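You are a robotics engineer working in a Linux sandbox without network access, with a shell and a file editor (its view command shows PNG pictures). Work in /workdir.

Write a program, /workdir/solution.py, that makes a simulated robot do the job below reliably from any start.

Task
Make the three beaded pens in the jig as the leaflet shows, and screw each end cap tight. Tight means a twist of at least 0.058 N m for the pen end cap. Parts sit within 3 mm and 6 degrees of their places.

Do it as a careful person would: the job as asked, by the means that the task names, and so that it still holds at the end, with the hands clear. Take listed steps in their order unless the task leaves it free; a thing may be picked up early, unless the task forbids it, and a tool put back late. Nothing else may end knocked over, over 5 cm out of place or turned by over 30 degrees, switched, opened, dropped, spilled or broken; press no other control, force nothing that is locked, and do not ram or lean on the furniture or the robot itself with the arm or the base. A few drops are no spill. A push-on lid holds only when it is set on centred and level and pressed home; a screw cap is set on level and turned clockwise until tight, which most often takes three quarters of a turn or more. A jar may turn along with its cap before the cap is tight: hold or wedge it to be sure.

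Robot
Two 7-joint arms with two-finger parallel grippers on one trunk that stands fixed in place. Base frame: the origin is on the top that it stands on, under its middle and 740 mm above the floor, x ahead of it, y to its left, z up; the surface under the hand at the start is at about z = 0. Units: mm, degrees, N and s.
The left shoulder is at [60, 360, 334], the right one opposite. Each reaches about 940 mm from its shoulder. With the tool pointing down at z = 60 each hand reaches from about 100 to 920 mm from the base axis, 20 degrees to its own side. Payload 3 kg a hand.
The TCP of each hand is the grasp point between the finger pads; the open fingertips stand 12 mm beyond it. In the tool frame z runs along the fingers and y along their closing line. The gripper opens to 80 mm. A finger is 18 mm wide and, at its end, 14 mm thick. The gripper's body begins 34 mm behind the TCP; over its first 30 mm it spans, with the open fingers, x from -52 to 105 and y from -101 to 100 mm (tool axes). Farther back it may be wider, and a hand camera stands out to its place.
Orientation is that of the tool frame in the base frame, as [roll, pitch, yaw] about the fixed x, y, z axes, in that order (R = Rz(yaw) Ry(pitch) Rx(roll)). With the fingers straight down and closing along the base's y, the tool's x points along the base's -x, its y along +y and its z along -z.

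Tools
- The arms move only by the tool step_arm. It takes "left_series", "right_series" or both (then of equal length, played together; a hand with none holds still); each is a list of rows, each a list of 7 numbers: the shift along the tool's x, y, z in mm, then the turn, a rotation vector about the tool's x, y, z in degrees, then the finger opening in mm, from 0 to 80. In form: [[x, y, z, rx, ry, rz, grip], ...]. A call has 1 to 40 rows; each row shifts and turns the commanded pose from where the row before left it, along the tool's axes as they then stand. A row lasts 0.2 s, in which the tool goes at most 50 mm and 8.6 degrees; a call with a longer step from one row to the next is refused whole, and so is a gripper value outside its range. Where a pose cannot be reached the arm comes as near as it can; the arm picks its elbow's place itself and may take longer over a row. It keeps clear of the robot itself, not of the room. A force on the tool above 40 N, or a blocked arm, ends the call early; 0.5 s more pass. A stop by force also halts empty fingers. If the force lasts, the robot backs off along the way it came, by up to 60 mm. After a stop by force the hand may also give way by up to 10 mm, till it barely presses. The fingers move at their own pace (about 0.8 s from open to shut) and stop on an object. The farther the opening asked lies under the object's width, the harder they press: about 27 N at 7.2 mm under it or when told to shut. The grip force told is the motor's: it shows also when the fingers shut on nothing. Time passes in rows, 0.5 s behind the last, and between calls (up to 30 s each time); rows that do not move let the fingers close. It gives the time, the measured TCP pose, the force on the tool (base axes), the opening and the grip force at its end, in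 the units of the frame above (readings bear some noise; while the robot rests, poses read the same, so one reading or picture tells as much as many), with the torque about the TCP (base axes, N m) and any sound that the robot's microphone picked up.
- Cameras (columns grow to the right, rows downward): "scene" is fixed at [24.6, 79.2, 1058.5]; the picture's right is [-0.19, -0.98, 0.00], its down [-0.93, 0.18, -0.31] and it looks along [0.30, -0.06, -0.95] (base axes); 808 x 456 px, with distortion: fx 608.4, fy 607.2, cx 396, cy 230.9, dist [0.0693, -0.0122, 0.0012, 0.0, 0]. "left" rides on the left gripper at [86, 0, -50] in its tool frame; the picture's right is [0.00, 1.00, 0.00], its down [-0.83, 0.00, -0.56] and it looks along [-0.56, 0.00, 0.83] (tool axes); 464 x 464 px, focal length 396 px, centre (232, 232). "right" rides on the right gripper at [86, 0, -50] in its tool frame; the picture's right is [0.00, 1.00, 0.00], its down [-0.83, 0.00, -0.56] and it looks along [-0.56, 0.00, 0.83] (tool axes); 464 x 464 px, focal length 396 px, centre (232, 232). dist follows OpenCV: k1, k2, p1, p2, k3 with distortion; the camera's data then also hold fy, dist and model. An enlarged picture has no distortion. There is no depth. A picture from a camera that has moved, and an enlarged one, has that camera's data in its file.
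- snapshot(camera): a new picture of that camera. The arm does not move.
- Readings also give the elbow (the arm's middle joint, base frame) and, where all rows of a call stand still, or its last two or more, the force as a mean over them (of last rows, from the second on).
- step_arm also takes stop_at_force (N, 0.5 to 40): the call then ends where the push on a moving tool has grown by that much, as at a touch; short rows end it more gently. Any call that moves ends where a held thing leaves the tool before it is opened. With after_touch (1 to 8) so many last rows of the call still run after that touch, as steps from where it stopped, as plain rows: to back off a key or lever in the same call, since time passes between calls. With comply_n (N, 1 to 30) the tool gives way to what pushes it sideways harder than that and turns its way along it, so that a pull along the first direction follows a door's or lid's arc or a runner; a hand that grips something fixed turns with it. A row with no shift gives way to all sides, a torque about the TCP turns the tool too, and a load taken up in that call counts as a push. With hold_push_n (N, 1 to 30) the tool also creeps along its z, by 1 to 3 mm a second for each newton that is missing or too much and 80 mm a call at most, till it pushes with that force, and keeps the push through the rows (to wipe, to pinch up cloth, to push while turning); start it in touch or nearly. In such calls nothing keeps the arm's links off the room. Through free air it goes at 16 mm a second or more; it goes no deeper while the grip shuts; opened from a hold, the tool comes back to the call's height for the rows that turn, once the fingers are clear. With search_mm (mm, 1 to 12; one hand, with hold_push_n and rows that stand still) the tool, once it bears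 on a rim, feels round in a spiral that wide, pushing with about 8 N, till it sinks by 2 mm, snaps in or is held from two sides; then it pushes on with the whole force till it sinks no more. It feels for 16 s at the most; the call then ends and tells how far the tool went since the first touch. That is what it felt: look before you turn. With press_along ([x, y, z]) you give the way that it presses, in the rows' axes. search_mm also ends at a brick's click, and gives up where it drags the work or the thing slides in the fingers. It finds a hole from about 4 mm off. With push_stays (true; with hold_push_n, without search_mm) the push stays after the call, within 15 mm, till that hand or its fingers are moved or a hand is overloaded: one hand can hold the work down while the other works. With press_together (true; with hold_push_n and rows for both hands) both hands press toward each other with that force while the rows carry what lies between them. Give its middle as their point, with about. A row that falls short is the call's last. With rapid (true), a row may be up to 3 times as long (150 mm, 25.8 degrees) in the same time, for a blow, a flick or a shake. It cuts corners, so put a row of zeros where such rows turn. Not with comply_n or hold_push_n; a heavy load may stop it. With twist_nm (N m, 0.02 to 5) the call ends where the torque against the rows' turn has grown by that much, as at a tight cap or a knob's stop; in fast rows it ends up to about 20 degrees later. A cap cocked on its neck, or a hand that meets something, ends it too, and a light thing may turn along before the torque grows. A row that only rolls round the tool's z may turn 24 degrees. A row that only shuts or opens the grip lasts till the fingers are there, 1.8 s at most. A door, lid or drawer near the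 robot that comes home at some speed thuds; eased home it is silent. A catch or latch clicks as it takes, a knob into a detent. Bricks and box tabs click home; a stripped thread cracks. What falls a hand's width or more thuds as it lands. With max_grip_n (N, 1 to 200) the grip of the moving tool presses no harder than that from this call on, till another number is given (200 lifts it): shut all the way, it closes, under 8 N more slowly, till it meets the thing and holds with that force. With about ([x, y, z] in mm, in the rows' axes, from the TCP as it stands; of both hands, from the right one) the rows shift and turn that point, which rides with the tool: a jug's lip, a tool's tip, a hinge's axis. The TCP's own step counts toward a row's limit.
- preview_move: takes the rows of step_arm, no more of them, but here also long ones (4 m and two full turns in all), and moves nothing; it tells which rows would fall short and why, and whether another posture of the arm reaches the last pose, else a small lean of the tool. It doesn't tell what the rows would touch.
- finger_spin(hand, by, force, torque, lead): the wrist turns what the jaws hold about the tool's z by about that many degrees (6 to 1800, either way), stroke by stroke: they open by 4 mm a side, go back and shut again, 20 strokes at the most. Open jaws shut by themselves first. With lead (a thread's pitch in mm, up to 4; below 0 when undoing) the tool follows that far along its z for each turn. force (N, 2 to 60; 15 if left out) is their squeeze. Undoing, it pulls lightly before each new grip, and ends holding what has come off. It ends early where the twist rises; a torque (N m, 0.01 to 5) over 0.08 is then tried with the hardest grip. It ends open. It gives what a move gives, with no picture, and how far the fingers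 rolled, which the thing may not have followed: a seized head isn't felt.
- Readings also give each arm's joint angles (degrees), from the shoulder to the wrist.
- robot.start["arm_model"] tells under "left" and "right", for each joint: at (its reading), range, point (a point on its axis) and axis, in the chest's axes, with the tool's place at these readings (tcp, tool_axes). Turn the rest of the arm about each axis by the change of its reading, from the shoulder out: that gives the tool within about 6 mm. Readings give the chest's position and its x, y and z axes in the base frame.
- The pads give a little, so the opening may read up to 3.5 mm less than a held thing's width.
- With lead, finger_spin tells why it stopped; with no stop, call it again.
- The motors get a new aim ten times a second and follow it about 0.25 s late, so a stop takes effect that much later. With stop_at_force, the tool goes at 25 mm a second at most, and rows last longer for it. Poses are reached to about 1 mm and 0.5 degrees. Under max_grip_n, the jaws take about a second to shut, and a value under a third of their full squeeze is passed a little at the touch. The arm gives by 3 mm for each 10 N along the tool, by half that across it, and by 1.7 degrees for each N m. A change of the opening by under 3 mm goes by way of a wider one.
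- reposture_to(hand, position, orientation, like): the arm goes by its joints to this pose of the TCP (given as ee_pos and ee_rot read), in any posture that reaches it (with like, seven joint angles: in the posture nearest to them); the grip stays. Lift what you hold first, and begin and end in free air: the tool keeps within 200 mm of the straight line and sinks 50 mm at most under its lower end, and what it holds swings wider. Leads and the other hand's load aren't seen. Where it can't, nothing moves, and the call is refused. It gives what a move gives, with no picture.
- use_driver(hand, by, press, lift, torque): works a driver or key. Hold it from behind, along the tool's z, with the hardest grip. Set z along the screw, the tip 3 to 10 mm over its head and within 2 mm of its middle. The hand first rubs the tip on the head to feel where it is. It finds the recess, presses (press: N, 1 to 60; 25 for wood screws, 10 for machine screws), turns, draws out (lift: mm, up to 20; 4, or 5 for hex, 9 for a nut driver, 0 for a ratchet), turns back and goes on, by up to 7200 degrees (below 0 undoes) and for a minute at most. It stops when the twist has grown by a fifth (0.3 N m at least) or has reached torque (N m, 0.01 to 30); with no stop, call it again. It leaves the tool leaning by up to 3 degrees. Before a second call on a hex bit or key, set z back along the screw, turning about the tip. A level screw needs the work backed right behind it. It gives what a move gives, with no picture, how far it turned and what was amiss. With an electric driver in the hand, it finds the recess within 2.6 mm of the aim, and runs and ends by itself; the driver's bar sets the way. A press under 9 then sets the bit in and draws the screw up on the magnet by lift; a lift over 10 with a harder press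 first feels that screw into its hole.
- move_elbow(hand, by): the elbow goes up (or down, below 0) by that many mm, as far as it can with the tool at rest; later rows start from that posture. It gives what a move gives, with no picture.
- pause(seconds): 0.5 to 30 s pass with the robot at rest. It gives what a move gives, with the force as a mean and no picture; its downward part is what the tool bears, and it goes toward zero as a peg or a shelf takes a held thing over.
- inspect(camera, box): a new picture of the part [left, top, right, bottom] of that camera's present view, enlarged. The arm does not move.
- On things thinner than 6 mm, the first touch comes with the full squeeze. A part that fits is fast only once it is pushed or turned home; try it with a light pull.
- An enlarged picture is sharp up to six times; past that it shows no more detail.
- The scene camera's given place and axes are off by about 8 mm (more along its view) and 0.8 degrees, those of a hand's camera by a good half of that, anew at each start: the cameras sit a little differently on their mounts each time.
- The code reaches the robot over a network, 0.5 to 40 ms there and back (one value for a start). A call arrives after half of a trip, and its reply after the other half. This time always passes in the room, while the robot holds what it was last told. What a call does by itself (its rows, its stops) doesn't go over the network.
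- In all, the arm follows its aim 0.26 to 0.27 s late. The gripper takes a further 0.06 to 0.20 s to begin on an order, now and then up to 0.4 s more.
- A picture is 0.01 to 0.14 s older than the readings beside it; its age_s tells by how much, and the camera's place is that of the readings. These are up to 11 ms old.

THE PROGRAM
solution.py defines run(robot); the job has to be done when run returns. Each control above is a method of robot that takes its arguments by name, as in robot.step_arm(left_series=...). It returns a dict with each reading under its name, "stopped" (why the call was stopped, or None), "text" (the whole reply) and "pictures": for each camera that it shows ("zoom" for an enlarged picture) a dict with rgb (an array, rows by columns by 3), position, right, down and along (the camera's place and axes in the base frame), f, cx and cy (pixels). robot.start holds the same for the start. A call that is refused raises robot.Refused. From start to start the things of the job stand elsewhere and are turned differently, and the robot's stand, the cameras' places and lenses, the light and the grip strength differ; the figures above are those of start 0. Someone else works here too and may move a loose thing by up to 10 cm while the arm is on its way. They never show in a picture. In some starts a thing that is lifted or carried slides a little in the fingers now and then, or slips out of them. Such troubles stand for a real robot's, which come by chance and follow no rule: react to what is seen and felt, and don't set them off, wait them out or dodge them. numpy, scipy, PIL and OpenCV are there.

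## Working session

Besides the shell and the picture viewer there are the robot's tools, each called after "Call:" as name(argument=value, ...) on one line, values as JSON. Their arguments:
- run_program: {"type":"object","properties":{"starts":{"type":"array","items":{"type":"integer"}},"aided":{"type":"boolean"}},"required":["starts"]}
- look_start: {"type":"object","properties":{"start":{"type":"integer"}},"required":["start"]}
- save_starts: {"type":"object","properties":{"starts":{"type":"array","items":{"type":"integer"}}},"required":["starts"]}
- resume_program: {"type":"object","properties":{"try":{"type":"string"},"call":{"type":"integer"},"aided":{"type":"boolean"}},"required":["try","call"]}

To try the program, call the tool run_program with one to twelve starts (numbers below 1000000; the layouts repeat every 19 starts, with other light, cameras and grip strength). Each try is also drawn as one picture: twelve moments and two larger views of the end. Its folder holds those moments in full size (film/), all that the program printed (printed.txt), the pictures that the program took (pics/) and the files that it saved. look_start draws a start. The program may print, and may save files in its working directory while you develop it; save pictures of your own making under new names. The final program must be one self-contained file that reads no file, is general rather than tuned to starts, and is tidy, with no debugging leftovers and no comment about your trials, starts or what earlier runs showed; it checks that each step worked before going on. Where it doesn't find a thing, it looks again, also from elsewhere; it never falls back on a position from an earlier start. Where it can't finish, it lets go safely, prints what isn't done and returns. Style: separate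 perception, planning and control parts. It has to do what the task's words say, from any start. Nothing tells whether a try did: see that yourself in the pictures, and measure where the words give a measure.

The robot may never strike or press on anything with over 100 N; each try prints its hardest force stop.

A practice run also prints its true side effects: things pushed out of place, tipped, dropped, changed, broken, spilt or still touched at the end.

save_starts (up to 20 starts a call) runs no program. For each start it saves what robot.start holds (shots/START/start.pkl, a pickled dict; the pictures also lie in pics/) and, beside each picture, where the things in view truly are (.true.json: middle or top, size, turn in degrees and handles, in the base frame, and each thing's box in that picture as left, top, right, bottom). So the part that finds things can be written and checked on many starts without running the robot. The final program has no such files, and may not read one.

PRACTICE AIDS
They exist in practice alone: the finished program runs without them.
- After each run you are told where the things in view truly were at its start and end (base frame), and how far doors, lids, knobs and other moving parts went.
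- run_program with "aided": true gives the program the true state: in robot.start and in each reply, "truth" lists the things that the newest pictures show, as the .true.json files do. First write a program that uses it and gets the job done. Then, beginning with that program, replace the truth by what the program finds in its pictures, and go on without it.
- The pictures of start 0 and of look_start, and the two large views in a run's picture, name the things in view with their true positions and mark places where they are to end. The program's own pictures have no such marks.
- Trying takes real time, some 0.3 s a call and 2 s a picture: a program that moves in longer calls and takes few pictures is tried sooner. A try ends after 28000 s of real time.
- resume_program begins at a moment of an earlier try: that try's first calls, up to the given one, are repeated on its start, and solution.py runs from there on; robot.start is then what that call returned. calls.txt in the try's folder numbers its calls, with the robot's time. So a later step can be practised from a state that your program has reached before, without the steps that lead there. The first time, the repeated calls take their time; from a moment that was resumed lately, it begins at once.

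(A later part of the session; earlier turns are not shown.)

```bash
cd /workdir && cat src/b4_scene.py src/b5_survey.py
```

```text
# ======================================================================================
# Perception: what is known of the scene
# ======================================================================================

@dataclass(frozen=True, eq=False)
class Kind:
    """A kind of part. Its own z runs along its hole, or along a barrel toward the rod's tip."""
    name: str
    shape: Shape
    turns: tuple                # the ways it may lie: roughly, and finely
    radius: float
    length: float
    colours: tuple
    period: float = 0.0         # it looks the same when turned by this much; 0 if round
    flats: tuple = ()           # the bearings, in its own frame, across which it can be gripped; () for any
    reversible: bool = True


ROUND = Kind("round bead", round_bead_shape(), (directions(45, 90), directions(15, 90)), 8.25, 15.0,
             ("red", "orange", "yellow", "green", "blue", "purple", "pink", "black"))
WOODEN = Kind("wooden bead", wooden_bead_shape(), (directions(30, 90), directions(18, 90)), 9.0, 22.0, ("brown",))
LANTERN = Kind("lantern bead", lantern_shape(), tuple(spun(directions(step, 90), (0, 15, 30)) for step in (45, 18)), 10.5, 22.0,
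               ("gold",), 45.0, (22.5, 67.5, 112.5, 157.5))
DAISY = Kind("daisy bead", daisy_shape(), (daisy_turns(15, (0, 22.5)), daisy_turns(10, np.arange(0, 180, 22.5))), 11.3, 22.0,
             ("white",), 180.0, (90.0, 0.0))
CAP = Kind("end cap", cap_shape(), (directions(36, 180), directions(18, 180)), 6.35, 15.0, ("chrome",), reversible=False)
BARREL = Kind("barrel", barrel_shape(), (), 6.65, 2 * BARREL_HALF, ("pink", "teal", "black"), 60.0, reversible=False)

COLOURS = {  # hue, its spread, then the ranges of saturation and value
    "red": (-4, 7, 0.5, 1.0, 0.3, 1.0), "orange": (38, 6, 0.4, 1.0, 0.5, 1.0), "yellow": (53, 6, 0.3, 1.0, 0.5, 1.0),
    "green": (146, 12, 0.3, 1.0, 0.25, 1.0), "teal": (174, 12, 0.15, 1.0, 0.2, 1.0), "blue": (206, 12, 0.3, 1.0, 0.3, 1.0),
    "purple": (283, 14, 0.3, 1.0, 0.25, 1.0), "pink": (332, 12, 0.12, 0.62, 0.5, 1.0), "black": (0, 999, 0.0, 1.0, 0.0, 0.24),
    "brown": (20, 12, 0.1, 0.8, 0.12, 0.75), "gold": (39, 10, 0.35, 0.95, 0.35, 1.0), "white": (0, 999, 0.0, 0.25, 0.55, 1.0),
    "chrome": (0, 999, 0.0, 0.35, 0.25, 1.0)}


def colour_at(views, place, radius):
    """Hue, saturation and value of what the views show round a place."""
    spots = shift_grid(radius, radius / 4, [0.0])[:, :2]
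    spots = spots[np.hypot(*spots.T) <= radius]
    rgb = np.median([sample(view.rgb, view.project(place + spots @ view.axes.T[:2])) for view in views], axis=(0, 1))
    return cv2.cvtColor(np.float32([[rgb / 255]]), cv2.COLOR_RGB2HSV)[0, 0]


def colour_misfit(hsv, name):
    """About 1 at the edge of what passes for the named colour."""
    hue, spread, *ranges = COLOURS[name]
    beyond = [max(low - x, x - high, 0.0) / 0.06 for x, low, high in zip(hsv[1:], ranges[::2], ranges[1::2])]
    return float(np.linalg.norm([wrap(hsv[0] - hue) / spread, *beyond]))


@dataclass(frozen=True)
class Column:
    """An obstacle that stands on the table: a rectangle grown by a radius, up to a top
    that may rise along its own x."""
    at: np.ndarray
    top: float
    radius: float = 0.0
    half: tuple = (0.0, 0.0)
    yaw: float = 0.0
    slope: float = 0.0

    def distance(self, points):
        (c, s, _), dx, dy = heading(self.yaw), points[..., 0] - self.at[0], points[..., 1] - self.at[1]
        x = c * dx + s * dy
        u, v = np.abs(x) - self.half[0], np.abs(c * dy - s * dx) - self.half[1]
        beside = np.hypot(np.maximum(u, 0), np.maximum(v, 0)) + np.minimum(np.maximum(u, v), 0) - self.radius
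        above = (points[..., 2] - self.top - self.slope * np.clip(x, -self.half[0], self.half[0])) / np.hypot(1, self.slope)
        return np.hypot(np.maximum(beside, 0), np.maximum(above, 0)) + np.minimum(np.maximum(beside, above), 0)


UNSEEN = [Column(np.array([300.0, 0.0]), 170.0, 0.0, (300.0, 800.0)),       # what to keep above before anything is known
          Column(np.array([750.0, 0.0]), 275.0, 0.0, (250.0, 800.0))]


def distance_to(columns, points, horizon=60.0):
    """How far each point is from the nearest column, up to the horizon."""
    flat = points.reshape(-1, 3)
    low, high = flat.min(0), flat.max(0)
    nearest = np.full(points.shape[:-1], horizon, np.float32)
    for column in columns:
        gap = np.linalg.norm(np.clip(column.at[:2], low[:2], high[:2]) - column.at[:2]) - np.hypot(*column.half) - column.radius
        if max(gap, low[2] - column.top - column.slope * column.half[0]) < horizon:
            nearest = np.minimum(nearest, column.distance(points))
    return nearest


def in_sight(columns, eye, place, girth=4.0, skip=14.0):
    steps = np.arange(skip, max(np.linalg.norm(eye - place) - 20, skip + 1), 4.0)
    return distance_to(columns, place + steps[:, None] * unit(eye - place), 2 * girth + 1).min() > girth


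@dataclass(eq=False)
class Part:
    kind: Kind
    p: np.ndarray
    R: np.ndarray
    hsv: np.ndarray
    support: float = 0.0

    @property
    def axis(self):
        return self.R[:, 2]

    @property
    def tip(self):
        return self.p + self.kind.length / 2 * self.axis

    @property
    def sure(self):
        return self.kind is BARREL or self.support > 0.48

    @property
    def lean(self):
        """How far it is from standing upright."""
        angle = angle_between(self.axis, UP)
        return min(angle, 180 - angle) if self.kind.reversible else angle

    def carried(self, p, R):
        """The part as it lies when its frame of reference is at that pose."""
        return replace(self, p=p + R @ self.p, R=R @ self.R)

    def seen_from(self, p, R):
        return replace(self, p=(self.p - p) @ R, R=R.T @ self.R)

    def columns(self):
        points = self.p + self.kind.shape.points @ self.R.T
        if self.kind is BARREL and self.axis[2] > 0.9:
            return [Column(self.p, self.p[2] + COLLAR_TOP, 8.0), Column(self.tip, self.tip[2], 2.0)]
        centre, size, yaw = cv2.minAreaRect(points[:, :2].astype(np.float32))
        radius = 0.5 * min(size) * (1.0 if self.kind is ROUND or self.axis[2] > 0.95 else 0.4)
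        return [Column(np.array(centre), points[:, 2].max(), radius, (size[0] / 2 - radius, size[1] / 2 - radius), yaw)]


@dataclass(eq=False)
class Pen:
    """One of the jig's three places and what has been put there, from the barrel up."""
    colour: str
    index: int
    stack: list = field(default_factory=list)
    barrel: Part = None

    @property
    def beaded(self):
        return sum(kind.length for kind in self.stack if kind not in (BARREL, CAP))


@dataclass(eq=False)
class Scene:
    fixed: list                 # the robot's own feet
    peg_board: Fit = None
    barrel_board: Fit = None
    jig: Fit = None
    leaflet: Fit = None
    pens: list = field(default_factory=list)
    parts: list = field(default_factory=list)

    def socket(self, pen):
        return self.jig.p + self.jig.R @ SOCKETS_AT[pen.index]

    def holders(self):
        return self.barrel_board.p + HOLDERS_AT @ self.barrel_board.R.T

    def slabs(self):
        sizes = ((self.peg_board, BOARD_TOP, (100, 120)), (self.barrel_board, BOARD_TOP, (100, 100)), (self.jig, PLATE_TOP, (95, 42.5)))
        return [Column(fit.p, top, 0.0, half, bearing(fit.R[:, 0])) for fit, top, half in sizes if fit]

    def level(self, place):
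        """The height of what one would stand a thing on there."""
        return max([slab.top for slab in self.slabs() if slab.distance(place * [1, 1, 0]) < 0], default=0.0)

    def pegs(self):
        pegs = self.peg_board.p + PEGS_AT @ self.peg_board.R.T
        pins = self.barrel_board.p + (HOLDERS_AT * [-1, 1, 1]) @ self.barrel_board.R.T
        return ([Column(at, 13.0, 4.8) for at in pegs] + [Column(at, 27.0, 1.8) for at in pegs]
                + [Column(at, 14.0, 1.5) for at in pins])

    def tall_furniture(self):
        run, yaw = LEAFLET_TOP / LEAFLET_SLOPE, bearing(self.leaflet.R[:, 0])
        return [*self.fixed, *(Column(at, 38.0, 12.0) for at in self.holders()),
                *(Column(self.socket(pen), SOCKET_TOP, 12.0) for pen in self.pens),
                Column(self.leaflet.p + run / 2 * heading(yaw), LEAFLET_TOP / 2, 0.0, (run / 2, LEAFLET_HALF + 5), yaw, LEAFLET_SLOPE),
                Column(self.leaflet.p + (run + 20) * heading(yaw), LEAFLET_TOP, 0.0, (22, LEAFLET_HALF + 5), yaw)]

    def pen_columns(self, pen):
        if not pen.barrel:
            return []
        top = pen.barrel.p[2] + COLLAR_TOP + pen.beaded
        capped = [Column(pen.barrel.tip, pen.barrel.tip[2] + 11, 7.0)]
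        return pen.barrel.columns() + [Column(pen.barrel.p, top, 12.0)] * (pen.beaded > 0) + capped * (CAP in pen.stack)

    def obstacles(self, but=None):
        """Everything that stands on the table and its slabs, but for the given part."""
        if not self.pens:
            return [*self.fixed, *UNSEEN]
        return [*self.pegs(), *self.tall_furniture(),
                *(column for part in self.parts if part is not but and part.sure for column in part.columns()),
                *(column for pen in self.pens for column in self.pen_columns(pen))]

    def screens(self, but=None):
        """The obstacles that are tall enough to hide a part."""
        return [column for column in self.obstacles(but) if column.top > 35]

    def candidates(self, kind, colour):
        """The loose parts that pass for what is asked, the likeliest first."""
        parts = [part for part in self.parts if part.kind is kind]
        misfits = np.array([[colour_misfit(part.hsv, name) for name in kind.colours] for part in parts]).reshape(len(parts), len(kind.colours))
        if len(kind.colours) > 1:
            rows, columns = optimize.linear_sum_assignment(np.minimum(misfits, 3.0) ** 2 - [[part.support] for part in parts] if parts else misfits)
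            return [parts[i] for i, j in zip(rows, columns) if kind.colours[j] == colour and misfits[i, j] < 2.5]
        return sorted(parts, key=lambda part: -part.support)


# ======================================================================================
# Perception: finding things on the table
# ======================================================================================

class Plan:
    """A grid over the work area, onto which views are laid out flat."""

    def __init__(self, cell, low=(40.0, -660.0), high=(660.0, 660.0)):
        self.cell, self.low = cell, np.array(low)
        self.xy = np.dstack(np.meshgrid(*(np.arange(a, b, cell) for a, b in zip(low, high))))
        self.size = self.xy.shape[:2]

    def points(self, z):
        return np.dstack([self.xy, np.full(self.size, z)])

    def edges(self, view, z, faint=2.0):
        """The view's edge field as it would lie on a level, and the cells that it shows."""
        pixels, shown = view.project(self.points(z)), view.shows(self.points(z))
        blur = 0.4 * self.cell * view.f / (view.eye[2] - z)
        flat = sample(cv2.GaussianBlur(view.rgb, (0, 0), blur), pixels, cv2.BORDER_REPLICATE)
        return edge_field(*sharp_gradients(flat, shown=shown), faint) * shown, shown


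def match_flat(shape, plan, field_, yaws):
    """Lays the shape's lines on an edge field at each yaw. Returns the best place and turn."""
    size = [cv2.getOptimalDFTSize(n + 50) for n in plan.size]
    spectrum, best = fft.fft2(field_.astype(np.complex64), size), (-np.inf, None, None)
    for yaw in yaws:
        R = turn(yaw * UP)
        cells, along = np.round(shape.lines.at @ R.T / plan.cell).astype(int), shape.lines.along @ R.T
        stamp = np.zeros(size, np.complex64)
        np.add.at(stamp, (cells[:, 1], cells[:, 0]), -(along[:, 0] + 1j * along[:, 1]) ** 2)
        score = fft.ifft2(spectrum * fft.fft2(stamp).conj()).real[:plan.size[0], :plan.size[1]]
        cell = np.unravel_index(score.argmax(), plan.size)
        best = max(best, (score[cell], np.append(plan.xy[cell], 0.0), R), key=lambda entry: entry[0])
    return best[1:]


def find_flat_furniture(scene, views):
    """Finds the two boards and the jig in views from above."""
    plan = Plan(2.0)
    fields, shown = zip(*(plan.edges(view, BOARD_TOP) for view in views))
    field_ = sum(fields) / np.maximum(np.sum(shown, 0), 1)
    field_ = ndimage.gaussian_filter(field_.real, 0.8) + 1j * ndimage.gaussian_filter(field_.imag, 0.8)
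    fits = []
    for shape, yaws in ((board_shape(100, 120), range(-90, 90, 3)), (board_shape(100, 100), range(-45, 45, 3)), (jig_shape(), range(0, 360, 4))):
        p, R = match_flat(shape, plan, field_, yaws)
        patches = [Patch(view, p, 150) for view in sorted(views, key=lambda view: np.linalg.norm(view.eye - p))[:4]]
        fits.append(refine(shape, patches, p, R, spread=(5, 5, 0, 0, 0, 5), reaches=(3, 2, 1.2, 0.8, 0.5, 0.5)))
        field_ = field_ * (np.abs((plan.points(0) - p) @ R)[..., :2] > np.abs(shape.points[:, :2]).max(0) + 3).any(-1)
    scene.peg_board, scene.barrel_board, scene.jig = fits


def find_leaflet(spots, views):
    """Finds the leaflet's face among the spots, then its sides in the views."""
    spots = spots[(np.abs(spots - [500, 0, 145]) < [300, 600, 120]).all(1)]
    best = (0, 0.0, 0.0)
    for yaw in np.arange(-60, 60, 0.5):
        feet = np.sort(spots @ heading(yaw) - spots[:, 2] / LEAFLET_SLOPE)
        counts = np.searchsorted(feet, feet + 3.0) - np.arange(len(feet))
        best = max(best, (counts.max(), yaw, feet[counts.argmax()] + 1.5)) if len(feet) else best
    count, yaw, foot = best
    if count < 30:
        return None
    R, shape = turn(yaw * UP), leaflet_shape()
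    x, y, z = (spots @ R).T
    low, high = np.percentile(y[np.abs(x - z / LEAFLET_SLOPE - foot) < 2], [2, 98])
    patches = [Patch(view, R @ [foot + 60, (low + high) / 2, 100], 500) for view in views]
    middles = np.arange(min(high - LEAFLET_HALF, (low + high) / 2) - 5, max(low + LEAFLET_HALF, (low + high) / 2) + 10, 5.0)
    return best_fit(shape, patches, [(R @ [foot, middle, 0], R) for middle in middles], spread=(2, 5, 0, 0, 0, 0.5), frame=R, reaches=(3, 1.5, 0.8))


def read_labels(jig, views):
    """The jig's three places, each with its label's colour."""
    hsv = [colour_at([view for view in views if view.shows(at)], at, 5.0) for at in jig.p + LABELS_AT @ jig.R.T]
    misfits = [[min(colour_misfit(x, name), 4.0) if name != "black" else 2.0 for name in BARREL.colours] for x in hsv]
    return [Pen(BARREL.colours[j], i) for i, j in zip(*optimize.linear_sum_assignment(misfits))]


def round_spots(scene, view, level=12.0):
    """Places where the view shows a small closed outline, and how clearly."""
    corners = view.on_level(np.array(view.rgb.shape[1::-1]) * [[0, 0], [0, 1], [1, 0], [1, 1]], level)[:, :2]
    plan = Plan(0.9, np.maximum(corners.min(0), [40, -700]), np.minimum(corners.max(0), [680, 700]))
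    field_, shown = plan.edges(view, level, faint=5.0)
    x, y = np.meshgrid(*2 * [plan.cell * np.arange(-17, 18)])
    scores = []
    for radius in (5.0, 6.5, 8.3, 10.0, 11.5):
        band = np.exp(-0.5 * ((np.hypot(x, y) - radius) / (0.12 * radius)) ** 2)
        wanted = np.exp(2j * np.arctan2(y, x)) * band / band.sum()
        scores.append(sum(cv2.filter2D(take(field_).astype(np.float32), -1, take(wanted)) for take in (np.real, np.imag)))
    score = np.max(scores, 0)
    peaks = (score == ndimage.maximum_filter(score, 13)) & (score > 0.22) & shown
    screens, pegs, spots = scene.screens(), scene.pegs(), []
    for clear, small, place in zip(score[peaks], np.argmax(scores, 0)[peaks] < 2, plan.points(level)[peaks]):
        if in_sight(screens, view.eye, place, 2.0) and not (small and distance_to(pegs, place) < 1.5):
            spots.append((clear, view.on_level(view.project(place), scene.level(place) + level)))
    return spots


def identify(views, place, shifts, spread_z, finely):
    """The small part that the views show near a place, if any."""
    patches, hsv, best = [Patch(view, place, 14 + np.abs(shifts).max()) for view in views], colour_at(views, place, 6.0), (0.0, None)
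    for kind in (ROUND, WOODEN, LANTERN, CAP, DAISY):
        if min(colour_misfit(hsv, name) for name in kind.colours) < 3.0:
            starts = search(kind.shape, patches, place, kind.turns[finely], shifts, 4)
            fit = best_fit(kind.shape, patches, starts, spread=(5, 5, spread_z, 30, 30, 30))
            part = Part(kind, fit.p, fit.R, colour_at(views, fit.p, 0.7 * kind.radius), fit.support)
            worth = fit.evidence - 3 * min(colour_misfit(part.hsv, name) for name in kind.colours) ** 2
            best = max(best, (worth, part if fit.support > 0.4 else None), key=lambda entry: entry[0])
    return best[1]


def clear_views(scene, views, place, count):
    """The nearest views in which nothing stands before a place."""
    screens = scene.screens()
    views = [view for view in views if view.shows(place + circle(9, 0, 6)).all() and in_sight(screens, view.eye, place)]
    return sorted(views, key=lambda view: np.linalg.norm(view.eye - place))[:count]


def find_small_parts(scene, views, wanted, most):
    """Looks at the clearest spots of the views, at the places that are wanted."""
    spots, tried, parts = [spot for view in views for spot in round_spots(scene, view)], [], []
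    for _, place in sorted(spots, key=lambda spot: -spot[0]):
        if len(tried) < most and wanted(place) and all(np.linalg.norm(place - other) > 8 for other in tried) \
                and all(np.linalg.norm((place - part.p)[:2]) > part.kind.radius + 2 for part in parts):
            tried.append(place)
            place = np.append(place[:2], scene.level(place) + 9.0)
            seeing = clear_views(scene, views, place, 2)
            parts += filter(None, [identify(seeing, place, shift_grid(9.0, 1.0, [0.0]), 2.5, False)] if seeing else [])
    parts.sort(key=lambda part: -part.support)
    return [part for i, part in enumerate(parts)
            if all(np.linalg.norm((part.p - other.p)[:2]) > 0.6 * (part.kind.radius + other.kind.radius) for other in parts[:i])]


def measure_part(part, views):
    """What close views show at a part's place."""
    found = identify(views, part.p, shift_grid(6.0, 0.7, np.arange(-3.0, 4.0, 1.5)), 4.0, True)
    return found and stood_up(found)


def stood_up(part):
    """A part that is nearly upright stands exactly so."""
    return replace(part, R=turn_onto(part.axis, UP * np.sign(part.axis[2])) @ part.R) if part.lean < 6 else part


def measure_barrel(views, foot, yaw, sunk, beaded=0.0, lean=2.4):
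    """The barrel that stands in a hole with its foot at that place."""
    shape, pivot = barrel_shape(sunk, beaded), foot + sunk / 2 * UP
    patches = [Patch(view, foot + (sunk / 2 + BARREL_HALF + 10) * UP, 55) for view in views]
    turns = [turn(tilt) @ turn(yaw * UP) for tilt in shift_grid(lean, 0.6, [0.0])]
    starts = [(pivot + (BARREL_HALF - sunk / 2) * R[:, 2], R) for R in turns]
    starts.sort(key=lambda start: -judge(shape, patches, *start, reach=0.7).evidence)
    fit = best_fit(shape, patches, starts[:4], spread=(2, 2, 1, 2, 2, 8))
    return Part(BARREL, fit.p, fit.R, colour_at(views, fit.p - 14 * fit.R[:, 2], 3.0), fit.support)


def find_barrels(scene, views):
    """The barrels that stand in their holders."""
    found = []
    for foot in scene.holders():
        seeing = [view for view in views if view.shows(foot + [[0, 0, 30], [0, 0, 85]]).all()]
        seeing.sort(key=lambda view: abs(angle_between(view.eye - foot - 60 * UP, UP) - 30))
        found += [measure_barrel(seeing[:3], foot, bearing(scene.barrel_board.R[:, 0]), 38.0 - BOARD_TOP, lean=1.2)] if seeing else []
    return [part for part in found if part.support > 0.25]


def measure_socket(views, place, jig_R, heights=(0.0,)):
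    shape, R = socket_shape(), jig_R @ turn(90 * UP)
    patches = [Patch(view, place - 10 * UP, 28) for view in views]
    starts = search(shape, patches, place, spun([R], (-3, 0, 3)), shift_grid(5.0, 0.5, heights), 2)
    return best_fit(shape, patches, starts, spread=(3, 3, 0.5, 0, 0, 3))


def measure_load(load, view):
    """Where a view of the hand's own camera shows the part that it holds (tool frame)."""
    shape, part = load.kind.shape, load.carried(view.tool_p, view.tool_R)
    patches, (x, y, z) = [Patch(view, part.p, 0.5 * load.kind.length + 10)], view.tool_R.T
    starts = [(part.p, part.R)] + [(part.p + slide * -UP, part.R) for slide in (1.5, 3.0, 5.0)]
    fit = best_fit(shape, patches, starts, spread=(1.0, 0.5, 2.0, 1, 6, 2), frame=view.tool_R)
    return replace(load, p=fit.p, R=fit.R, support=fit.support).seen_from(view.tool_p, view.tool_R)


def measure_seat(kind, pen, views, R):
    """Where on a pen's rod the views show a part of that kind, near its seat or above it."""
    barrel, seat = pen.barrel, seat_height(kind, pen)
    patches = [Patch(view, barrel.p + (seat + 4) * barrel.axis, 26) for view in views]
    shifts = np.array([rise * barrel.axis + shift for rise in np.arange(-2.0, 12.0, 0.7) for shift in shift_grid(1.5, 0.5, [0.0])])
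    starts = search(kind.shape, patches, barrel.p + seat * barrel.axis, spun([R], (-12, -6, 0, 6, 12) if kind.period else (0,)), shifts, 3)
    return best_fit(kind.shape, patches, starts, spread=(0.7, 0.7, 3, 2, 2, 8))


def seat_height(kind, pen):
    """How far above its barrel's middle the middle of a pen's next part comes to lie."""
    return BARREL_HALF + 2.9 if kind is CAP else COLLAR_TOP + pen.beaded + kind.length / 2
```

```bash
cd /workdir && cat src/c_plan.py src/d_arm.py
```

```text
# ======================================================================================
# Planning: the arm's reach and the hand's bulk
# ======================================================================================

class Kinematics:
    """An arm's joints, to tell which poses it can take."""

    def __init__(self, model, chest_p, chest_R):
        self.zero, self.limits = np.array(model["at"]), np.array(model["range"]) + [3.0, -3.0]
        self.points, self.axes = chest_p + np.array(model["point"]) @ chest_R.T, unit(model["axis"]) @ chest_R.T
        self.tcp, self.tool = chest_p + chest_R @ model["tcp"], chest_R @ np.transpose(model["tool_axes"])
        self.shoulder = self.points[0]

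    def azimuth(self, place):
        return bearing(place - self.shoulder)

    def radius(self, place):
        return float(np.linalg.norm((place - self.shoulder)[:2]))

    def yaws(self, place, yaws):
        """Each way round by which the wrist can have these yaws at a place."""
        low, high = self.azimuth(place) - self.limits[6, ::-1] + [6.0, -6.0]
        return [yaw + lap for yaw in yaws for lap in (-360, 0, 360) if low <= yaw + lap <= high]

    def forward(self, angles):
        R, shift, points, axes = np.tile(np.eye(3), (len(angles), 1, 1)), 0.0, [], []
        for point, axis, angle in zip(self.points, self.axes, (angles - self.zero).T):
            points.append(R @ point + shift)
            axes.append(R @ axis)
            R = R @ turn(np.outer(angle, axis))
            shift = points[-1] - R @ point
        return R @ self.tcp + shift, R @ self.tool, np.stack(points, 1), np.stack(axes, 1)

    def solve(self, poses):
        """For each pose: whether it is in reach, the joint angles and the joints' places."""
        p, R = np.array([pose.p for pose in poses]), tool_axes(*np.transpose([(pose.yaw, pose.tilt) for pose in poses]))
        angles = np.array([[self.azimuth(pose.p), 10, 0, 125, 0, 45, self.azimuth(pose.p) - pose.yaw] for pose in poses])
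        for _ in range(30):
            tcp, tool, points, axes = self.forward(angles)
            miss = np.hstack([p - tcp, 200 * np.radians(rotvec_of(R @ tool.transpose(0, 2, 1)))])
            reached = np.linalg.norm(miss, axis=1) < 2.0
            if reached.all():
                break
            slopes = np.concatenate([cross(axes, tcp[:, None] - points), 200 * axes], 2)
            for _ in range(2):
                step = np.degrees(slopes @ np.linalg.solve(slopes.transpose(0, 2, 1) @ slopes + 150 * np.eye(6), miss[..., None]))[..., 0]
                slopes = slopes * ~np.where(step > 0, angles >= self.limits[:, 1], angles <= self.limits[:, 0])[..., None]
            angles = np.clip(angles + step / np.maximum(np.abs(step).max(1, keepdims=True) / 20, 1), *self.limits.T)
        return reached, angles, points


def balls_in(low, high, radius, step, margin=0.0):
    """Balls (x, y, z, radius) that line a box."""
    low, high = np.add(low, radius), np.subtract(high, radius)
    ticks = [np.linspace(a, b, 1 + int(np.ceil(max(b - a, 0) / step))) for a, b in zip(low, high)]
    centres = np.array(list(product(*ticks)))
    centres = centres[(np.isclose(centres, low) | np.isclose(centres, high)).any(1)]
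    return np.column_stack([centres, np.full(len(centres), radius + margin)])


FINGER = np.vstack([balls_in([-9, 0, -5], [9, 14.4, 12], 0.0, 3.8), balls_in([-10, 4, -15], [10, 21, -3], 3.0, 6.0, 1.0),
                    balls_in([-11, 10, -34], [11, 26, -14], 3.0, 6.0, 1.0)])
HAND = np.vstack([balls_in([-19, -101, -150], [19, 101, -34], 10.0, 15.0, 4.0), balls_in([-52, -11, -80], [-28, 11, -44], 8.0, 9.0, 4.0),
                  [[x, 0, z, radius] for x, z, radius in ((90, -65, 22), (66, -76, 13), (52, -83, 13), (38, -90, 13))],
                  [[*centre, 15.0] for z in (-117, -140) for centre in circle(34, z, 12)[:-1]], [[0, 0, -165, 50], [0, 0, -210, 55]]])


def balls_of(part):
    """Balls that cover a part."""
    along = np.arange(min(part.kind.radius - part.kind.length / 2, 0.0), part.kind.length / 2 - part.kind.radius + 4, 8.0)
    return np.column_stack([part.p + along[:, None] * part.axis, np.full(len(along), part.kind.radius + 1)])


def clearances(scene, poses, openings, but=None, load=None, joints=None):
    """For each pose how far the hand keeps from the table and its slabs, and from all else."""
    p, R = np.array([pose.p for pose in poses]), tool_axes(*np.transpose([(pose.yaw, pose.tilt) for pose in poses]))
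    spread = np.broadcast_to(openings, len(poses))[:, None, None] * R[:, None, :, 1] / 2
    groups = [(FINGER, spread), (FINGER * [1, -1, 1, 1], -spread), (HAND, 0.0)] + ([(balls_of(load), 0.0)] if load else [])
    groups = [((p[:, None] + shift + balls[:, :3] @ R.transpose(0, 2, 1)).astype(np.float32), balls[:, 3]) for balls, shift in groups]
    if joints is not None:
        forearm = joints[:, 4:5] + np.linspace(0, 1, 7)[:, None] * (joints[:, 3:4] - joints[:, 4:5])
        groups.append((forearm, np.full(7, 62.0)))
    slabs, others, floor, rest = scene.slabs(), scene.obstacles(but), np.inf, np.inf
    for centres, radii in groups:
        horizon = radii.max() + 25.0
        floor = np.minimum(floor, (np.minimum(distance_to(slabs, centres, horizon), centres[..., 2]) - radii).min(1))
        rest = np.minimum(rest, (distance_to(others, centres, horizon) - radii).min(1))
    return floor, rest


# ======================================================================================
# Planning: choosing poses and ways
# ======================================================================================

@dataclass
class Option:
    cost: float
    pose: Pose
    opening: float
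    load: Part = None           # the part as it lies in the tool frame
    direct: bool = True         # whether, so held, it can go straight onto its pen


def cheapest(options, surcharge, batch=48):
    """Yields the options in the order of their cost plus a surcharge that is dear to work out."""
    options, ready = sorted(options, key=lambda option: option.cost), []
    while options or ready:
        if options and (not ready or options[0].cost < ready[0].cost):
            some, options = options[:batch], options[batch:]
            ready += [replace(option, cost=option.cost + extra) for option, extra in zip(some, surcharge(some)) if np.isfinite(extra)]
            ready.sort(key=lambda option: option.cost)
        else:
            yield ready.pop(0)


def workable(scene, kinematics, options, least, ample, but=None, load=None, least_floor=0.8):
    """Yields the options that are in reach and keep the least clearance; ample clearance counts in their favour."""
    def surcharge(some):
        poses = [option.pose for option in some]
        reached, _, joints = kinematics.solve(poses)
        floor, rest = clearances(scene, poses, [option.opening for option in some], but, load, joints)
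        return np.where(reached & (floor > least_floor) & (rest > least), 4 * np.clip((ample - rest) / (ample - least), 0, 1) ** 2, np.inf)

    return cheapest(options, surcharge)


def strain(kinematics, pose):
    """How awkward a pose is for the arm."""
    radius, twist = kinematics.radius(pose.p), pose.yaw - kinematics.azimuth(pose.p) - 45
    return max(300 - radius, radius - 640, 0) / 60 + (twist / 150) ** 4


def viewpoints(scene, kinematics, place, depths, yaw, opening, load, eyes, but=None):
    """Poses with the fingers pointing at a place, near a yaw, that see it from elsewhere than the eyes given."""
    screens, options = scene.screens(but), []
    for (rank, depth), tilt, way in product(enumerate(depths), (0, -20, 20, 40), kinematics.yaws(place, yaw + np.arange(-180, 180, 20))):
        pose = Pose.putting([0, 0, depth], place, way, tilt)
        eye = pose.p + pose.R @ CAMERA_AT
        apart = min([angle_between(eye - place, other - place) for other in eyes], default=90.0)
        cost = rank + abs(tilt) / 15 + abs(way - yaw) / 80 + (max(38 - apart, 0) / 9) ** 2
        options.append(Option(cost, pose, opening))
    return (option for option in workable(scene, kinematics, options, 8.0, 14.0, load=load)
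            if in_sight(screens, option.pose.p + option.pose.R @ CAMERA_AT, place, skip=20.0))


def overviews(scene, kinematics, place, height, yaw, opening, load):
    """Poses that look down on a place."""
    options = [Option(abs(way - yaw) / 80 + abs(tilt - CAMERA_DOWN_TILT) / 8, Pose.looking_at(place, way, tilt, height), opening)
               for tilt in (CAMERA_DOWN_TILT, 20, 5, 48) for way in kinematics.yaws(place, range(-180, 180, 20))]
    return workable(scene, kinematics, options, 15.0, 24.0, load=load)


def closings(part):
    """Yaws to grip a part at, each with the turn that the pads then give it and how far it stays askew."""
    kind, grid = part.kind, np.arange(-180.0, 180.0, 15.0)
    if kind.flats:
        lines = [sign * part.R @ heading(flat) for flat in kind.flats for sign in (1, -1)]
        lines = [line for line in lines if abs(line[2]) < 0.55]
        return [(bearing(line) - 90, turn_onto(line, unit(line * [1, 1, 0])), 0.1 * angle_between(line, line * [1, 1, 0])) for line in lines]
    found = []
    for yaw in np.append(grid, wrap(bearing(part.axis) + np.array([0, 180]))):
        line = heading(yaw + 90)
        askew = abs(angle_between(part.axis, line) - 90)
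        squared = turn_onto(part.axis, part.axis - (part.axis @ line) * line)
        found += [(yaw, np.eye(3), askew)] if kind is ROUND or askew > 85 else [(yaw, squared, 0.3 * askew)] if askew < 16 else []
    return found


def upright_tilts(load):
    """The tool's tilts at which the part that it holds stands upright."""
    tilts = [np.degrees(np.arctan2(sign * load.axis[0], -sign * load.axis[2])) for sign in ((1, -1) if load.kind.reversible else (1,))]
    return sorted((float(tilt) for tilt in tilts if abs(tilt) < 100), key=abs)


def grasps(scene, kinematics, part):
    """Ways to grip a part, the best first."""
    options, kind = [], part.kind
    for yaw, squaring, askew in closings(part):
        squared = replace(part, R=squaring @ part.R)
        width = 3.0 if kind is BARREL else 2 * np.abs(kind.shape.points @ squared.R.T @ heading(yaw + 90)).max()
        height = part.p[2] - scene.level(part.p)
        for way, tilt, aside in product(kinematics.yaws(part.p, [yaw]), (0, 12, -12, 24, -24, -32, 35, 45), (0, 3, -3)):
            c, s = np.cos(np.radians(tilt)), np.sin(np.radians(tilt))
            if kind is BARREL:
                pose, poor = Pose.putting([aside, 0, 0], part.tip - 20 * part.axis, way, tilt), 0.0
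            else:
                x = float(np.clip(aside - tilt / 7, -6, 6))
                z = max(3.0, (12 * c + 9 * abs(s) + 1.7 - height + x * s) / c)
                pose, poor = Pose.putting([x, 0, z], part.p, way, tilt), max(z - 7.0 - 3 * (kind is DAISY), 0) ** 2 / 2
            load = squared.seen_from(pose.p, pose.R)
            tilts = [abs(tilt) for tilt in upright_tilts(load) if askew < 6 and (kind is not CAP or abs(tilt) < 5)]
            cost = abs(tilt) / 20 + abs(aside) / 2.5 + poor + strain(kinematics, pose) + (kind is DAISY and width > 15) / 2
            if poor < 3:
                options += [Option(cost + askew / 2 + tilts[0] / 25, pose, width + 7, load)] if tilts else []
                options.append(Option(cost + 9 + min(askew, 8) / 2 + lean_left(load, tilt) / 8, pose, width + 7, load, direct=False))
    return workable(scene, kinematics, options, 0.8, 5.0, but=part)


SET_DOWN_TILTS = (0, 12, -12, 24, -24, -32, 35, 45, 50)


def lean_left(load, tilt):
    """How far from upright a held part can be set down."""
    axes = tool_axes(np.zeros(len(SET_DOWN_TILTS)), np.array(SET_DOWN_TILTS))[:, 2] @ load.axis
    return float(np.degrees(np.arccos(min((np.abs(axes) if load.kind.reversible else axes).max(), 1.0))))


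def free_spots(scene, kinematics, near):
    """Places on the bare table with room all round, in easy reach."""
    spots = Plan(15.0, (150, -480), (470, 480)).points(1.0).reshape(-1, 3)
    room = np.minimum(distance_to(scene.obstacles() + scene.slabs(), spots, 50.0), distance_to(scene.screens(), spots + 45 * UP, 130.0) / 2.6)
    radius = np.linalg.norm((spots - kinematics.shoulder)[:, :2], axis=1)
    on_table = spots[:, 1].clip(scene.barrel_board.p[1] - 100, scene.peg_board.p[1] + 120) == spots[:, 1]
    cost = (50 - room) / 5 + np.maximum(np.abs(radius - 480) - 110, 0) / 15 + np.linalg.norm(spots - near, axis=1) / 400
    order = [i for i in np.argsort(cost) if room[i] > 20 and on_table[i]]
    return [(spots[i] * [1, 1, 0], cost[i]) for i in order[:40:5]]


def set_downs(scene, kinematics, load, opening, near):
    """Ways to stand a held part on the table, as nearly upright as may be."""
    options = []
    tilts = [*SET_DOWN_TILTS, *(tilt for tilt in upright_tilts(load) if -33 < tilt < 50)]
    for (spot, cost), tilt in product(free_spots(scene, kinematics, near), tilts):
        placed = load.carried(np.zeros(3), tool_axes(0.0, tilt))
        fingertips = -(12 * np.cos(np.radians(tilt)) + 9 * abs(np.sin(np.radians(tilt))))
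        lowest = placed.p[2] + (load.kind.shape.points @ placed.R[2]).min()
        height = max(0.2 - lowest, 1.2 - fingertips)
        for way in kinematics.yaws(spot, range(-180, 180, 30)):
            pose = Pose.putting(load.p, spot, way, tilt).at_height(height)
            options.append(Option(cost + placed.lean / 4 + abs(tilt) / 60 + (height + lowest) / 4 + strain(kinematics, pose), pose, opening, load))
    return workable(scene, kinematics, options, 4.0, 15.0)


def placings(scene, kinematics, load, opening, pen, near_yaw):
    """Ways to let go of a held part on its pen, or of a barrel in its socket."""
    kind, options = load.kind, []
    if kind is BARREL:
        places, wanted = [scene.socket(pen) + (PLATE_TOP - SOCKET_TOP + BARREL_HALF) * UP], bearing(scene.jig.R[:, 1])
    else:
        rises = [seat_height(kind, pen)] if kind is CAP else [max(seat_height(kind, pen) + 2, BARREL_HALF - depth) for depth in (28, 21, 14, 8)]
        places, wanted = [pen.barrel.p + rise * pen.barrel.axis for rise in rises], bearing(scene.jig.R[:, 0])
    for (rank, place), tilt in product(enumerate(places), upright_tilts(load)):
        tilt = 0.0 if abs(tilt) < 1.5 or kind is CAP else tilt
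        own = bearing(tool_axes(0.0, tilt) @ load.R[:, 0])
        yaws = wanted - own + np.arange(0, 360, kind.period) if kind.period else np.arange(0, 360, 15.0)
        for way in kinematics.yaws(place, wrap(yaws)):
            pose = Pose.putting(load.p, place, way, tilt)
            options.append(Option(rank / 2 + abs(tilt) / 25 + abs(way - near_yaw) / 200 + strain(kinematics, pose), pose, opening, load))
    return workable(scene, kinematics, options, 0.8, 4.0)


def sweep(kinematics, start, goal):
    """Poses from one to another, swinging round the shoulder."""
    (r0, a0), (r1, a1) = ((kinematics.radius(pose.p), kinematics.azimuth(pose.p)) for pose in (start, goal))
    count = 1 + int(max(np.linalg.norm(goal.p - start.p) / 35, np.hypot(goal.yaw - start.yaw, goal.tilt - start.tilt) / 14))
    poses = [(start.toward(goal, share), share) for share in np.linspace(0, 1, count + 1)]
    return [replace(pose, p=kinematics.shoulder + (r0 + share * (r1 - r0)) * heading(a0 + share * (a1 - a0))).at_height(pose.p[2]) for pose, share in poses]


def routes(scene, kinematics, start, goal, opening, load):
    """Yields ways, each in legs: straight up, round the shoulder and straight down; the lowest first."""
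    lowest = max(start.p[2], goal.p[2])
    azimuth = (kinematics.azimuth(start.p) + kinematics.azimuth(goal.p)) / 2
    between = Pose(kinematics.shoulder + 450 * heading(azimuth), (start.yaw + goal.yaw) / 2)
    for stops in ([start, goal], [start, between, goal]):
        found = 0
        for height in lowest + np.array([0, 25, 50, 80, 115, 150, 200, 260, 330]):
            high = [stop.at_height(height) for stop in stops]
            way = [pose for a, b in zip(high, high[1:]) for pose in sweep(kinematics, a, b)]
            least = np.clip(np.linalg.norm((goal.p - start.p)[:2]) / 4 + abs(goal.yaw - start.yaw) / 4, 3.0, 18.0)
            if found < 2 and height < 520 and np.min(clearances(scene, way, opening, load=load)) > least:
                found += 1
                if kinematics.solve(way)[0][1:].all():
                    yield [[way[0]], way[1:], [goal]]


# ======================================================================================
# Control
# ======================================================================================

class Arm:
    """One arm: keeps its commanded pose, turns paths into rows and takes its pictures."""
    ROW_MM, ROW_DEG, ROLL_DEG, CALL_ROWS = 42.0, 8.0, 16.0, 40

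    def __init__(self, robot, name, readings):
        self.robot, self.name, self.readings, self.side = robot, name, readings, 1.0 if name == "left" else -1.0
        self.kinematics = Kinematics(readings["arm_model"][name], np.array(readings["chest position"]), np.transpose(readings["chest axes"]))
        self.camera, self.focal, self.drifts = Camera(), readings["pictures"][name]["f"], []
        self.opening, self.load, self.gripped_width = min(80.0, self.read("grip_width")), None, 0.0
        self.note_drift(readings["pictures"][name])
        self.resync()

    def read(self, what):
        return self.readings[f"{self.name}_{what}"]

    def call(self, control, **arguments):
        reply = getattr(self.robot, control)(**arguments)
        self.readings.update({key: value for key, value in reply.items() if key.startswith(("left_", "right_"))})
        return reply

    @property
    def offset(self):
        """From the arm's readings to the common frame."""
        return np.median(self.drifts[-25:], 0) + self.camera.arm_offset

    @property
    def p(self):
        return self.read("ee_pos") + self.offset

    @property
    def R(self):
        return Rotation.from_euler("xyz", self.read("ee_rot"), degrees=True).as_matrix()

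    @property
    def pose(self):
        R, about = self.R, self.kinematics.azimuth(self.p) - self.read("joint angles")[6]
        return Pose(self.p, about + wrap(bearing(R[:, 1]) - 90 - about), float(np.degrees(np.arctan2(R[2, 0], -R[2, 2]))))

    @property
    def aim(self):
        return self.commanded.shifted(self.offset)

    @property
    def width(self):
        return self.read("grip_width")

    def resync(self):
        self.commanded, self.commanded_R = self.pose.shifted(-self.offset), self.R

    def rows(self, poses, opening):
        p, R, rows = self.aim.p, self.commanded_R, []
        for pose in poses:
            rows.append([*map(float, R.T @ (pose.p - p)), *map(float, rotvec_of(R.T @ pose.R)), float(opening)])
            p, R = pose.p, pose.R
        return rows

    def steps_along(self, path, row_mm):
        """Poses one row apart along the path, easing in at its start and out at its end."""
        def rows_between(a, b):
            rolling = np.linalg.norm(b.p - a.p) < 1e-6 and a.tilt == b.tilt == 0
            return max(np.linalg.norm(b.p - a.p) / row_mm, np.hypot(b.yaw - a.yaw, b.tilt - a.tilt) / (self.ROLL_DEG if rolling else self.ROW_DEG), 1e-6)

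        marks = np.cumsum([0.0] + [rows_between(a, b) for a, b in zip(path, path[1:])])
        done, speed, poses = 0.0, 0.25, []
        while done < marks[-1] - 1e-4:
            left = marks[-1] - done
            speed = min(1.0, 2 * speed, left if left * row_mm < 4 else 0.6 * left)
            done += speed
            i = min(int(np.searchsorted(marks, done)), len(path) - 1) - 1
            poses.append(path[i].toward(path[i + 1], (done - marks[i]) / (marks[i + 1] - marks[i])))
        return poses

    def play(self, poses, opening=None, **options):
        """Goes through the poses, a row each. Returns whether the last was reached."""
        self.opening = self.opening if opening is None else opening
        for first in range(0, len(poses), self.CALL_ROWS):
            part = poses[first:first + self.CALL_ROWS]
            reply = self.call("step_arm", **{f"{self.name}_series": self.rows(part, self.opening)}, **options)
            stopped = reply["stopped"] or any("out of reach" in key for key in reply)
            if stopped:
                self.resync()
            else:
                self.commanded, self.commanded_R = part[-1].shifted(-self.offset), part[-1].R
            if self.load and self.width < max(self.gripped_width - 3.5, 0.8):
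                self.load = None
                raise Dropped("it slipped out of the fingers")
            if stopped:
                return False
        return True

    def move(self, *legs, opening=None, row_mm=ROW_MM):
        """Goes along each leg (a list of poses) in turn and comes to rest."""
        poses = [self.aim]
        for leg in legs:
            poses += self.steps_along([poses[-1], *leg], row_mm)
        if not self.play(poses[1:] + [legs[-1][-1]], opening):
            raise Setback("the arm was stopped on its way")

    def can_follow(self, poses):
        poses = poses[:-1:1 + len(poses) // self.CALL_ROWS] + poses[-1:]
        reply = self.robot.preview_move(**{f"{self.name}_series": self.rows(poses, self.opening)})
        return "fall short" not in reply["text"]

    def rise(self, dz, row_mm=20.0):
        self.move([self.aim.raised(dz)], row_mm=row_mm)

    def settle(self, pose, within=0.3):
        """Brings the tool's reading, not only its aim, to a pose."""
        for _ in range(5):
            miss = pose.p - self.p
            if np.linalg.norm(miss * [1, 1, 0.5]) < within:
                break
            self.play([self.aim.shifted(0.8 * miss)] * 2)

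    def feel(self, shift, force, row_mm):
        """Moves gently. Returns whether it got there untouched."""
        count = int(np.ceil(np.linalg.norm(shift) / row_mm))
        return self.play([self.aim.shifted(shift * (i + 1) / count) for i in range(count)], stop_at_force=force)

    def grip(self, force):
        self.play([self.aim] * 3, 0.0, max_grip_n=force)
        self.gripped_width = self.width

    def release(self, opening):
        self.load = None
        self.play([self.aim] * 2, opening)

    def twist(self, samples):
        """The mean torque against a clockwise turn."""
        return float(np.mean([self.call("pause", seconds=0.5)[f"{self.name}_moment"][2] for _ in range(samples)]))

    def note_drift(self, picture):
        self.drifts.append(np.subtract(picture["position"], self.read("ee_pos") + self.R @ CAMERA_AT))

    def picture(self, box=None):
        if box is None:
            picture = self.call("snapshot", camera=self.name)["pictures"][self.name]
        else:
            picture = self.call("inspect", camera=self.name, box=[int(side) for side in box])["pictures"]["zoom"]
        self.note_drift(picture)
        return picture

    def view(self):
        return View(self.picture(), self.camera, self.width)

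    def views_from_above(self):
        """The whole picture, and the same twice as fine."""
        whole = self.picture()
        half = len(whole["rgb"]) // 2
        quarters = [self.picture([x, y, x + half, y + half]) for y, x in product((0, half), repeat=2)]
        return View(whole, self.camera, self.width), View(stitch(whole, quarters), self.camera, self.width)

    def close_view(self, *places, reach):
        """An enlarged view of some places and what lies within reach of them."""
        size, axes = len(self.readings["pictures"][self.name]["rgb"]), self.R @ CAMERA_AXES
        local = (np.array(places) - self.p - self.R @ CAMERA_AT - axes @ self.camera.error[:3]) @ axes @ turn(self.camera.error[3:])
        pixels, margins = size / 2 + self.focal * local[:, :2] / local[:, 2:], self.focal * reach / local[:, 2:]
        low, high = (pixels - margins).min(0), (pixels + margins).max(0)
        half = int(np.clip((high - low).max() / 2, size / 12, size / 2))
        middle = np.clip(np.round((low + high) / 2), half, size - half)
        return View(self.picture([*(middle - half), *(middle + half)]), self.camera, self.width)
```

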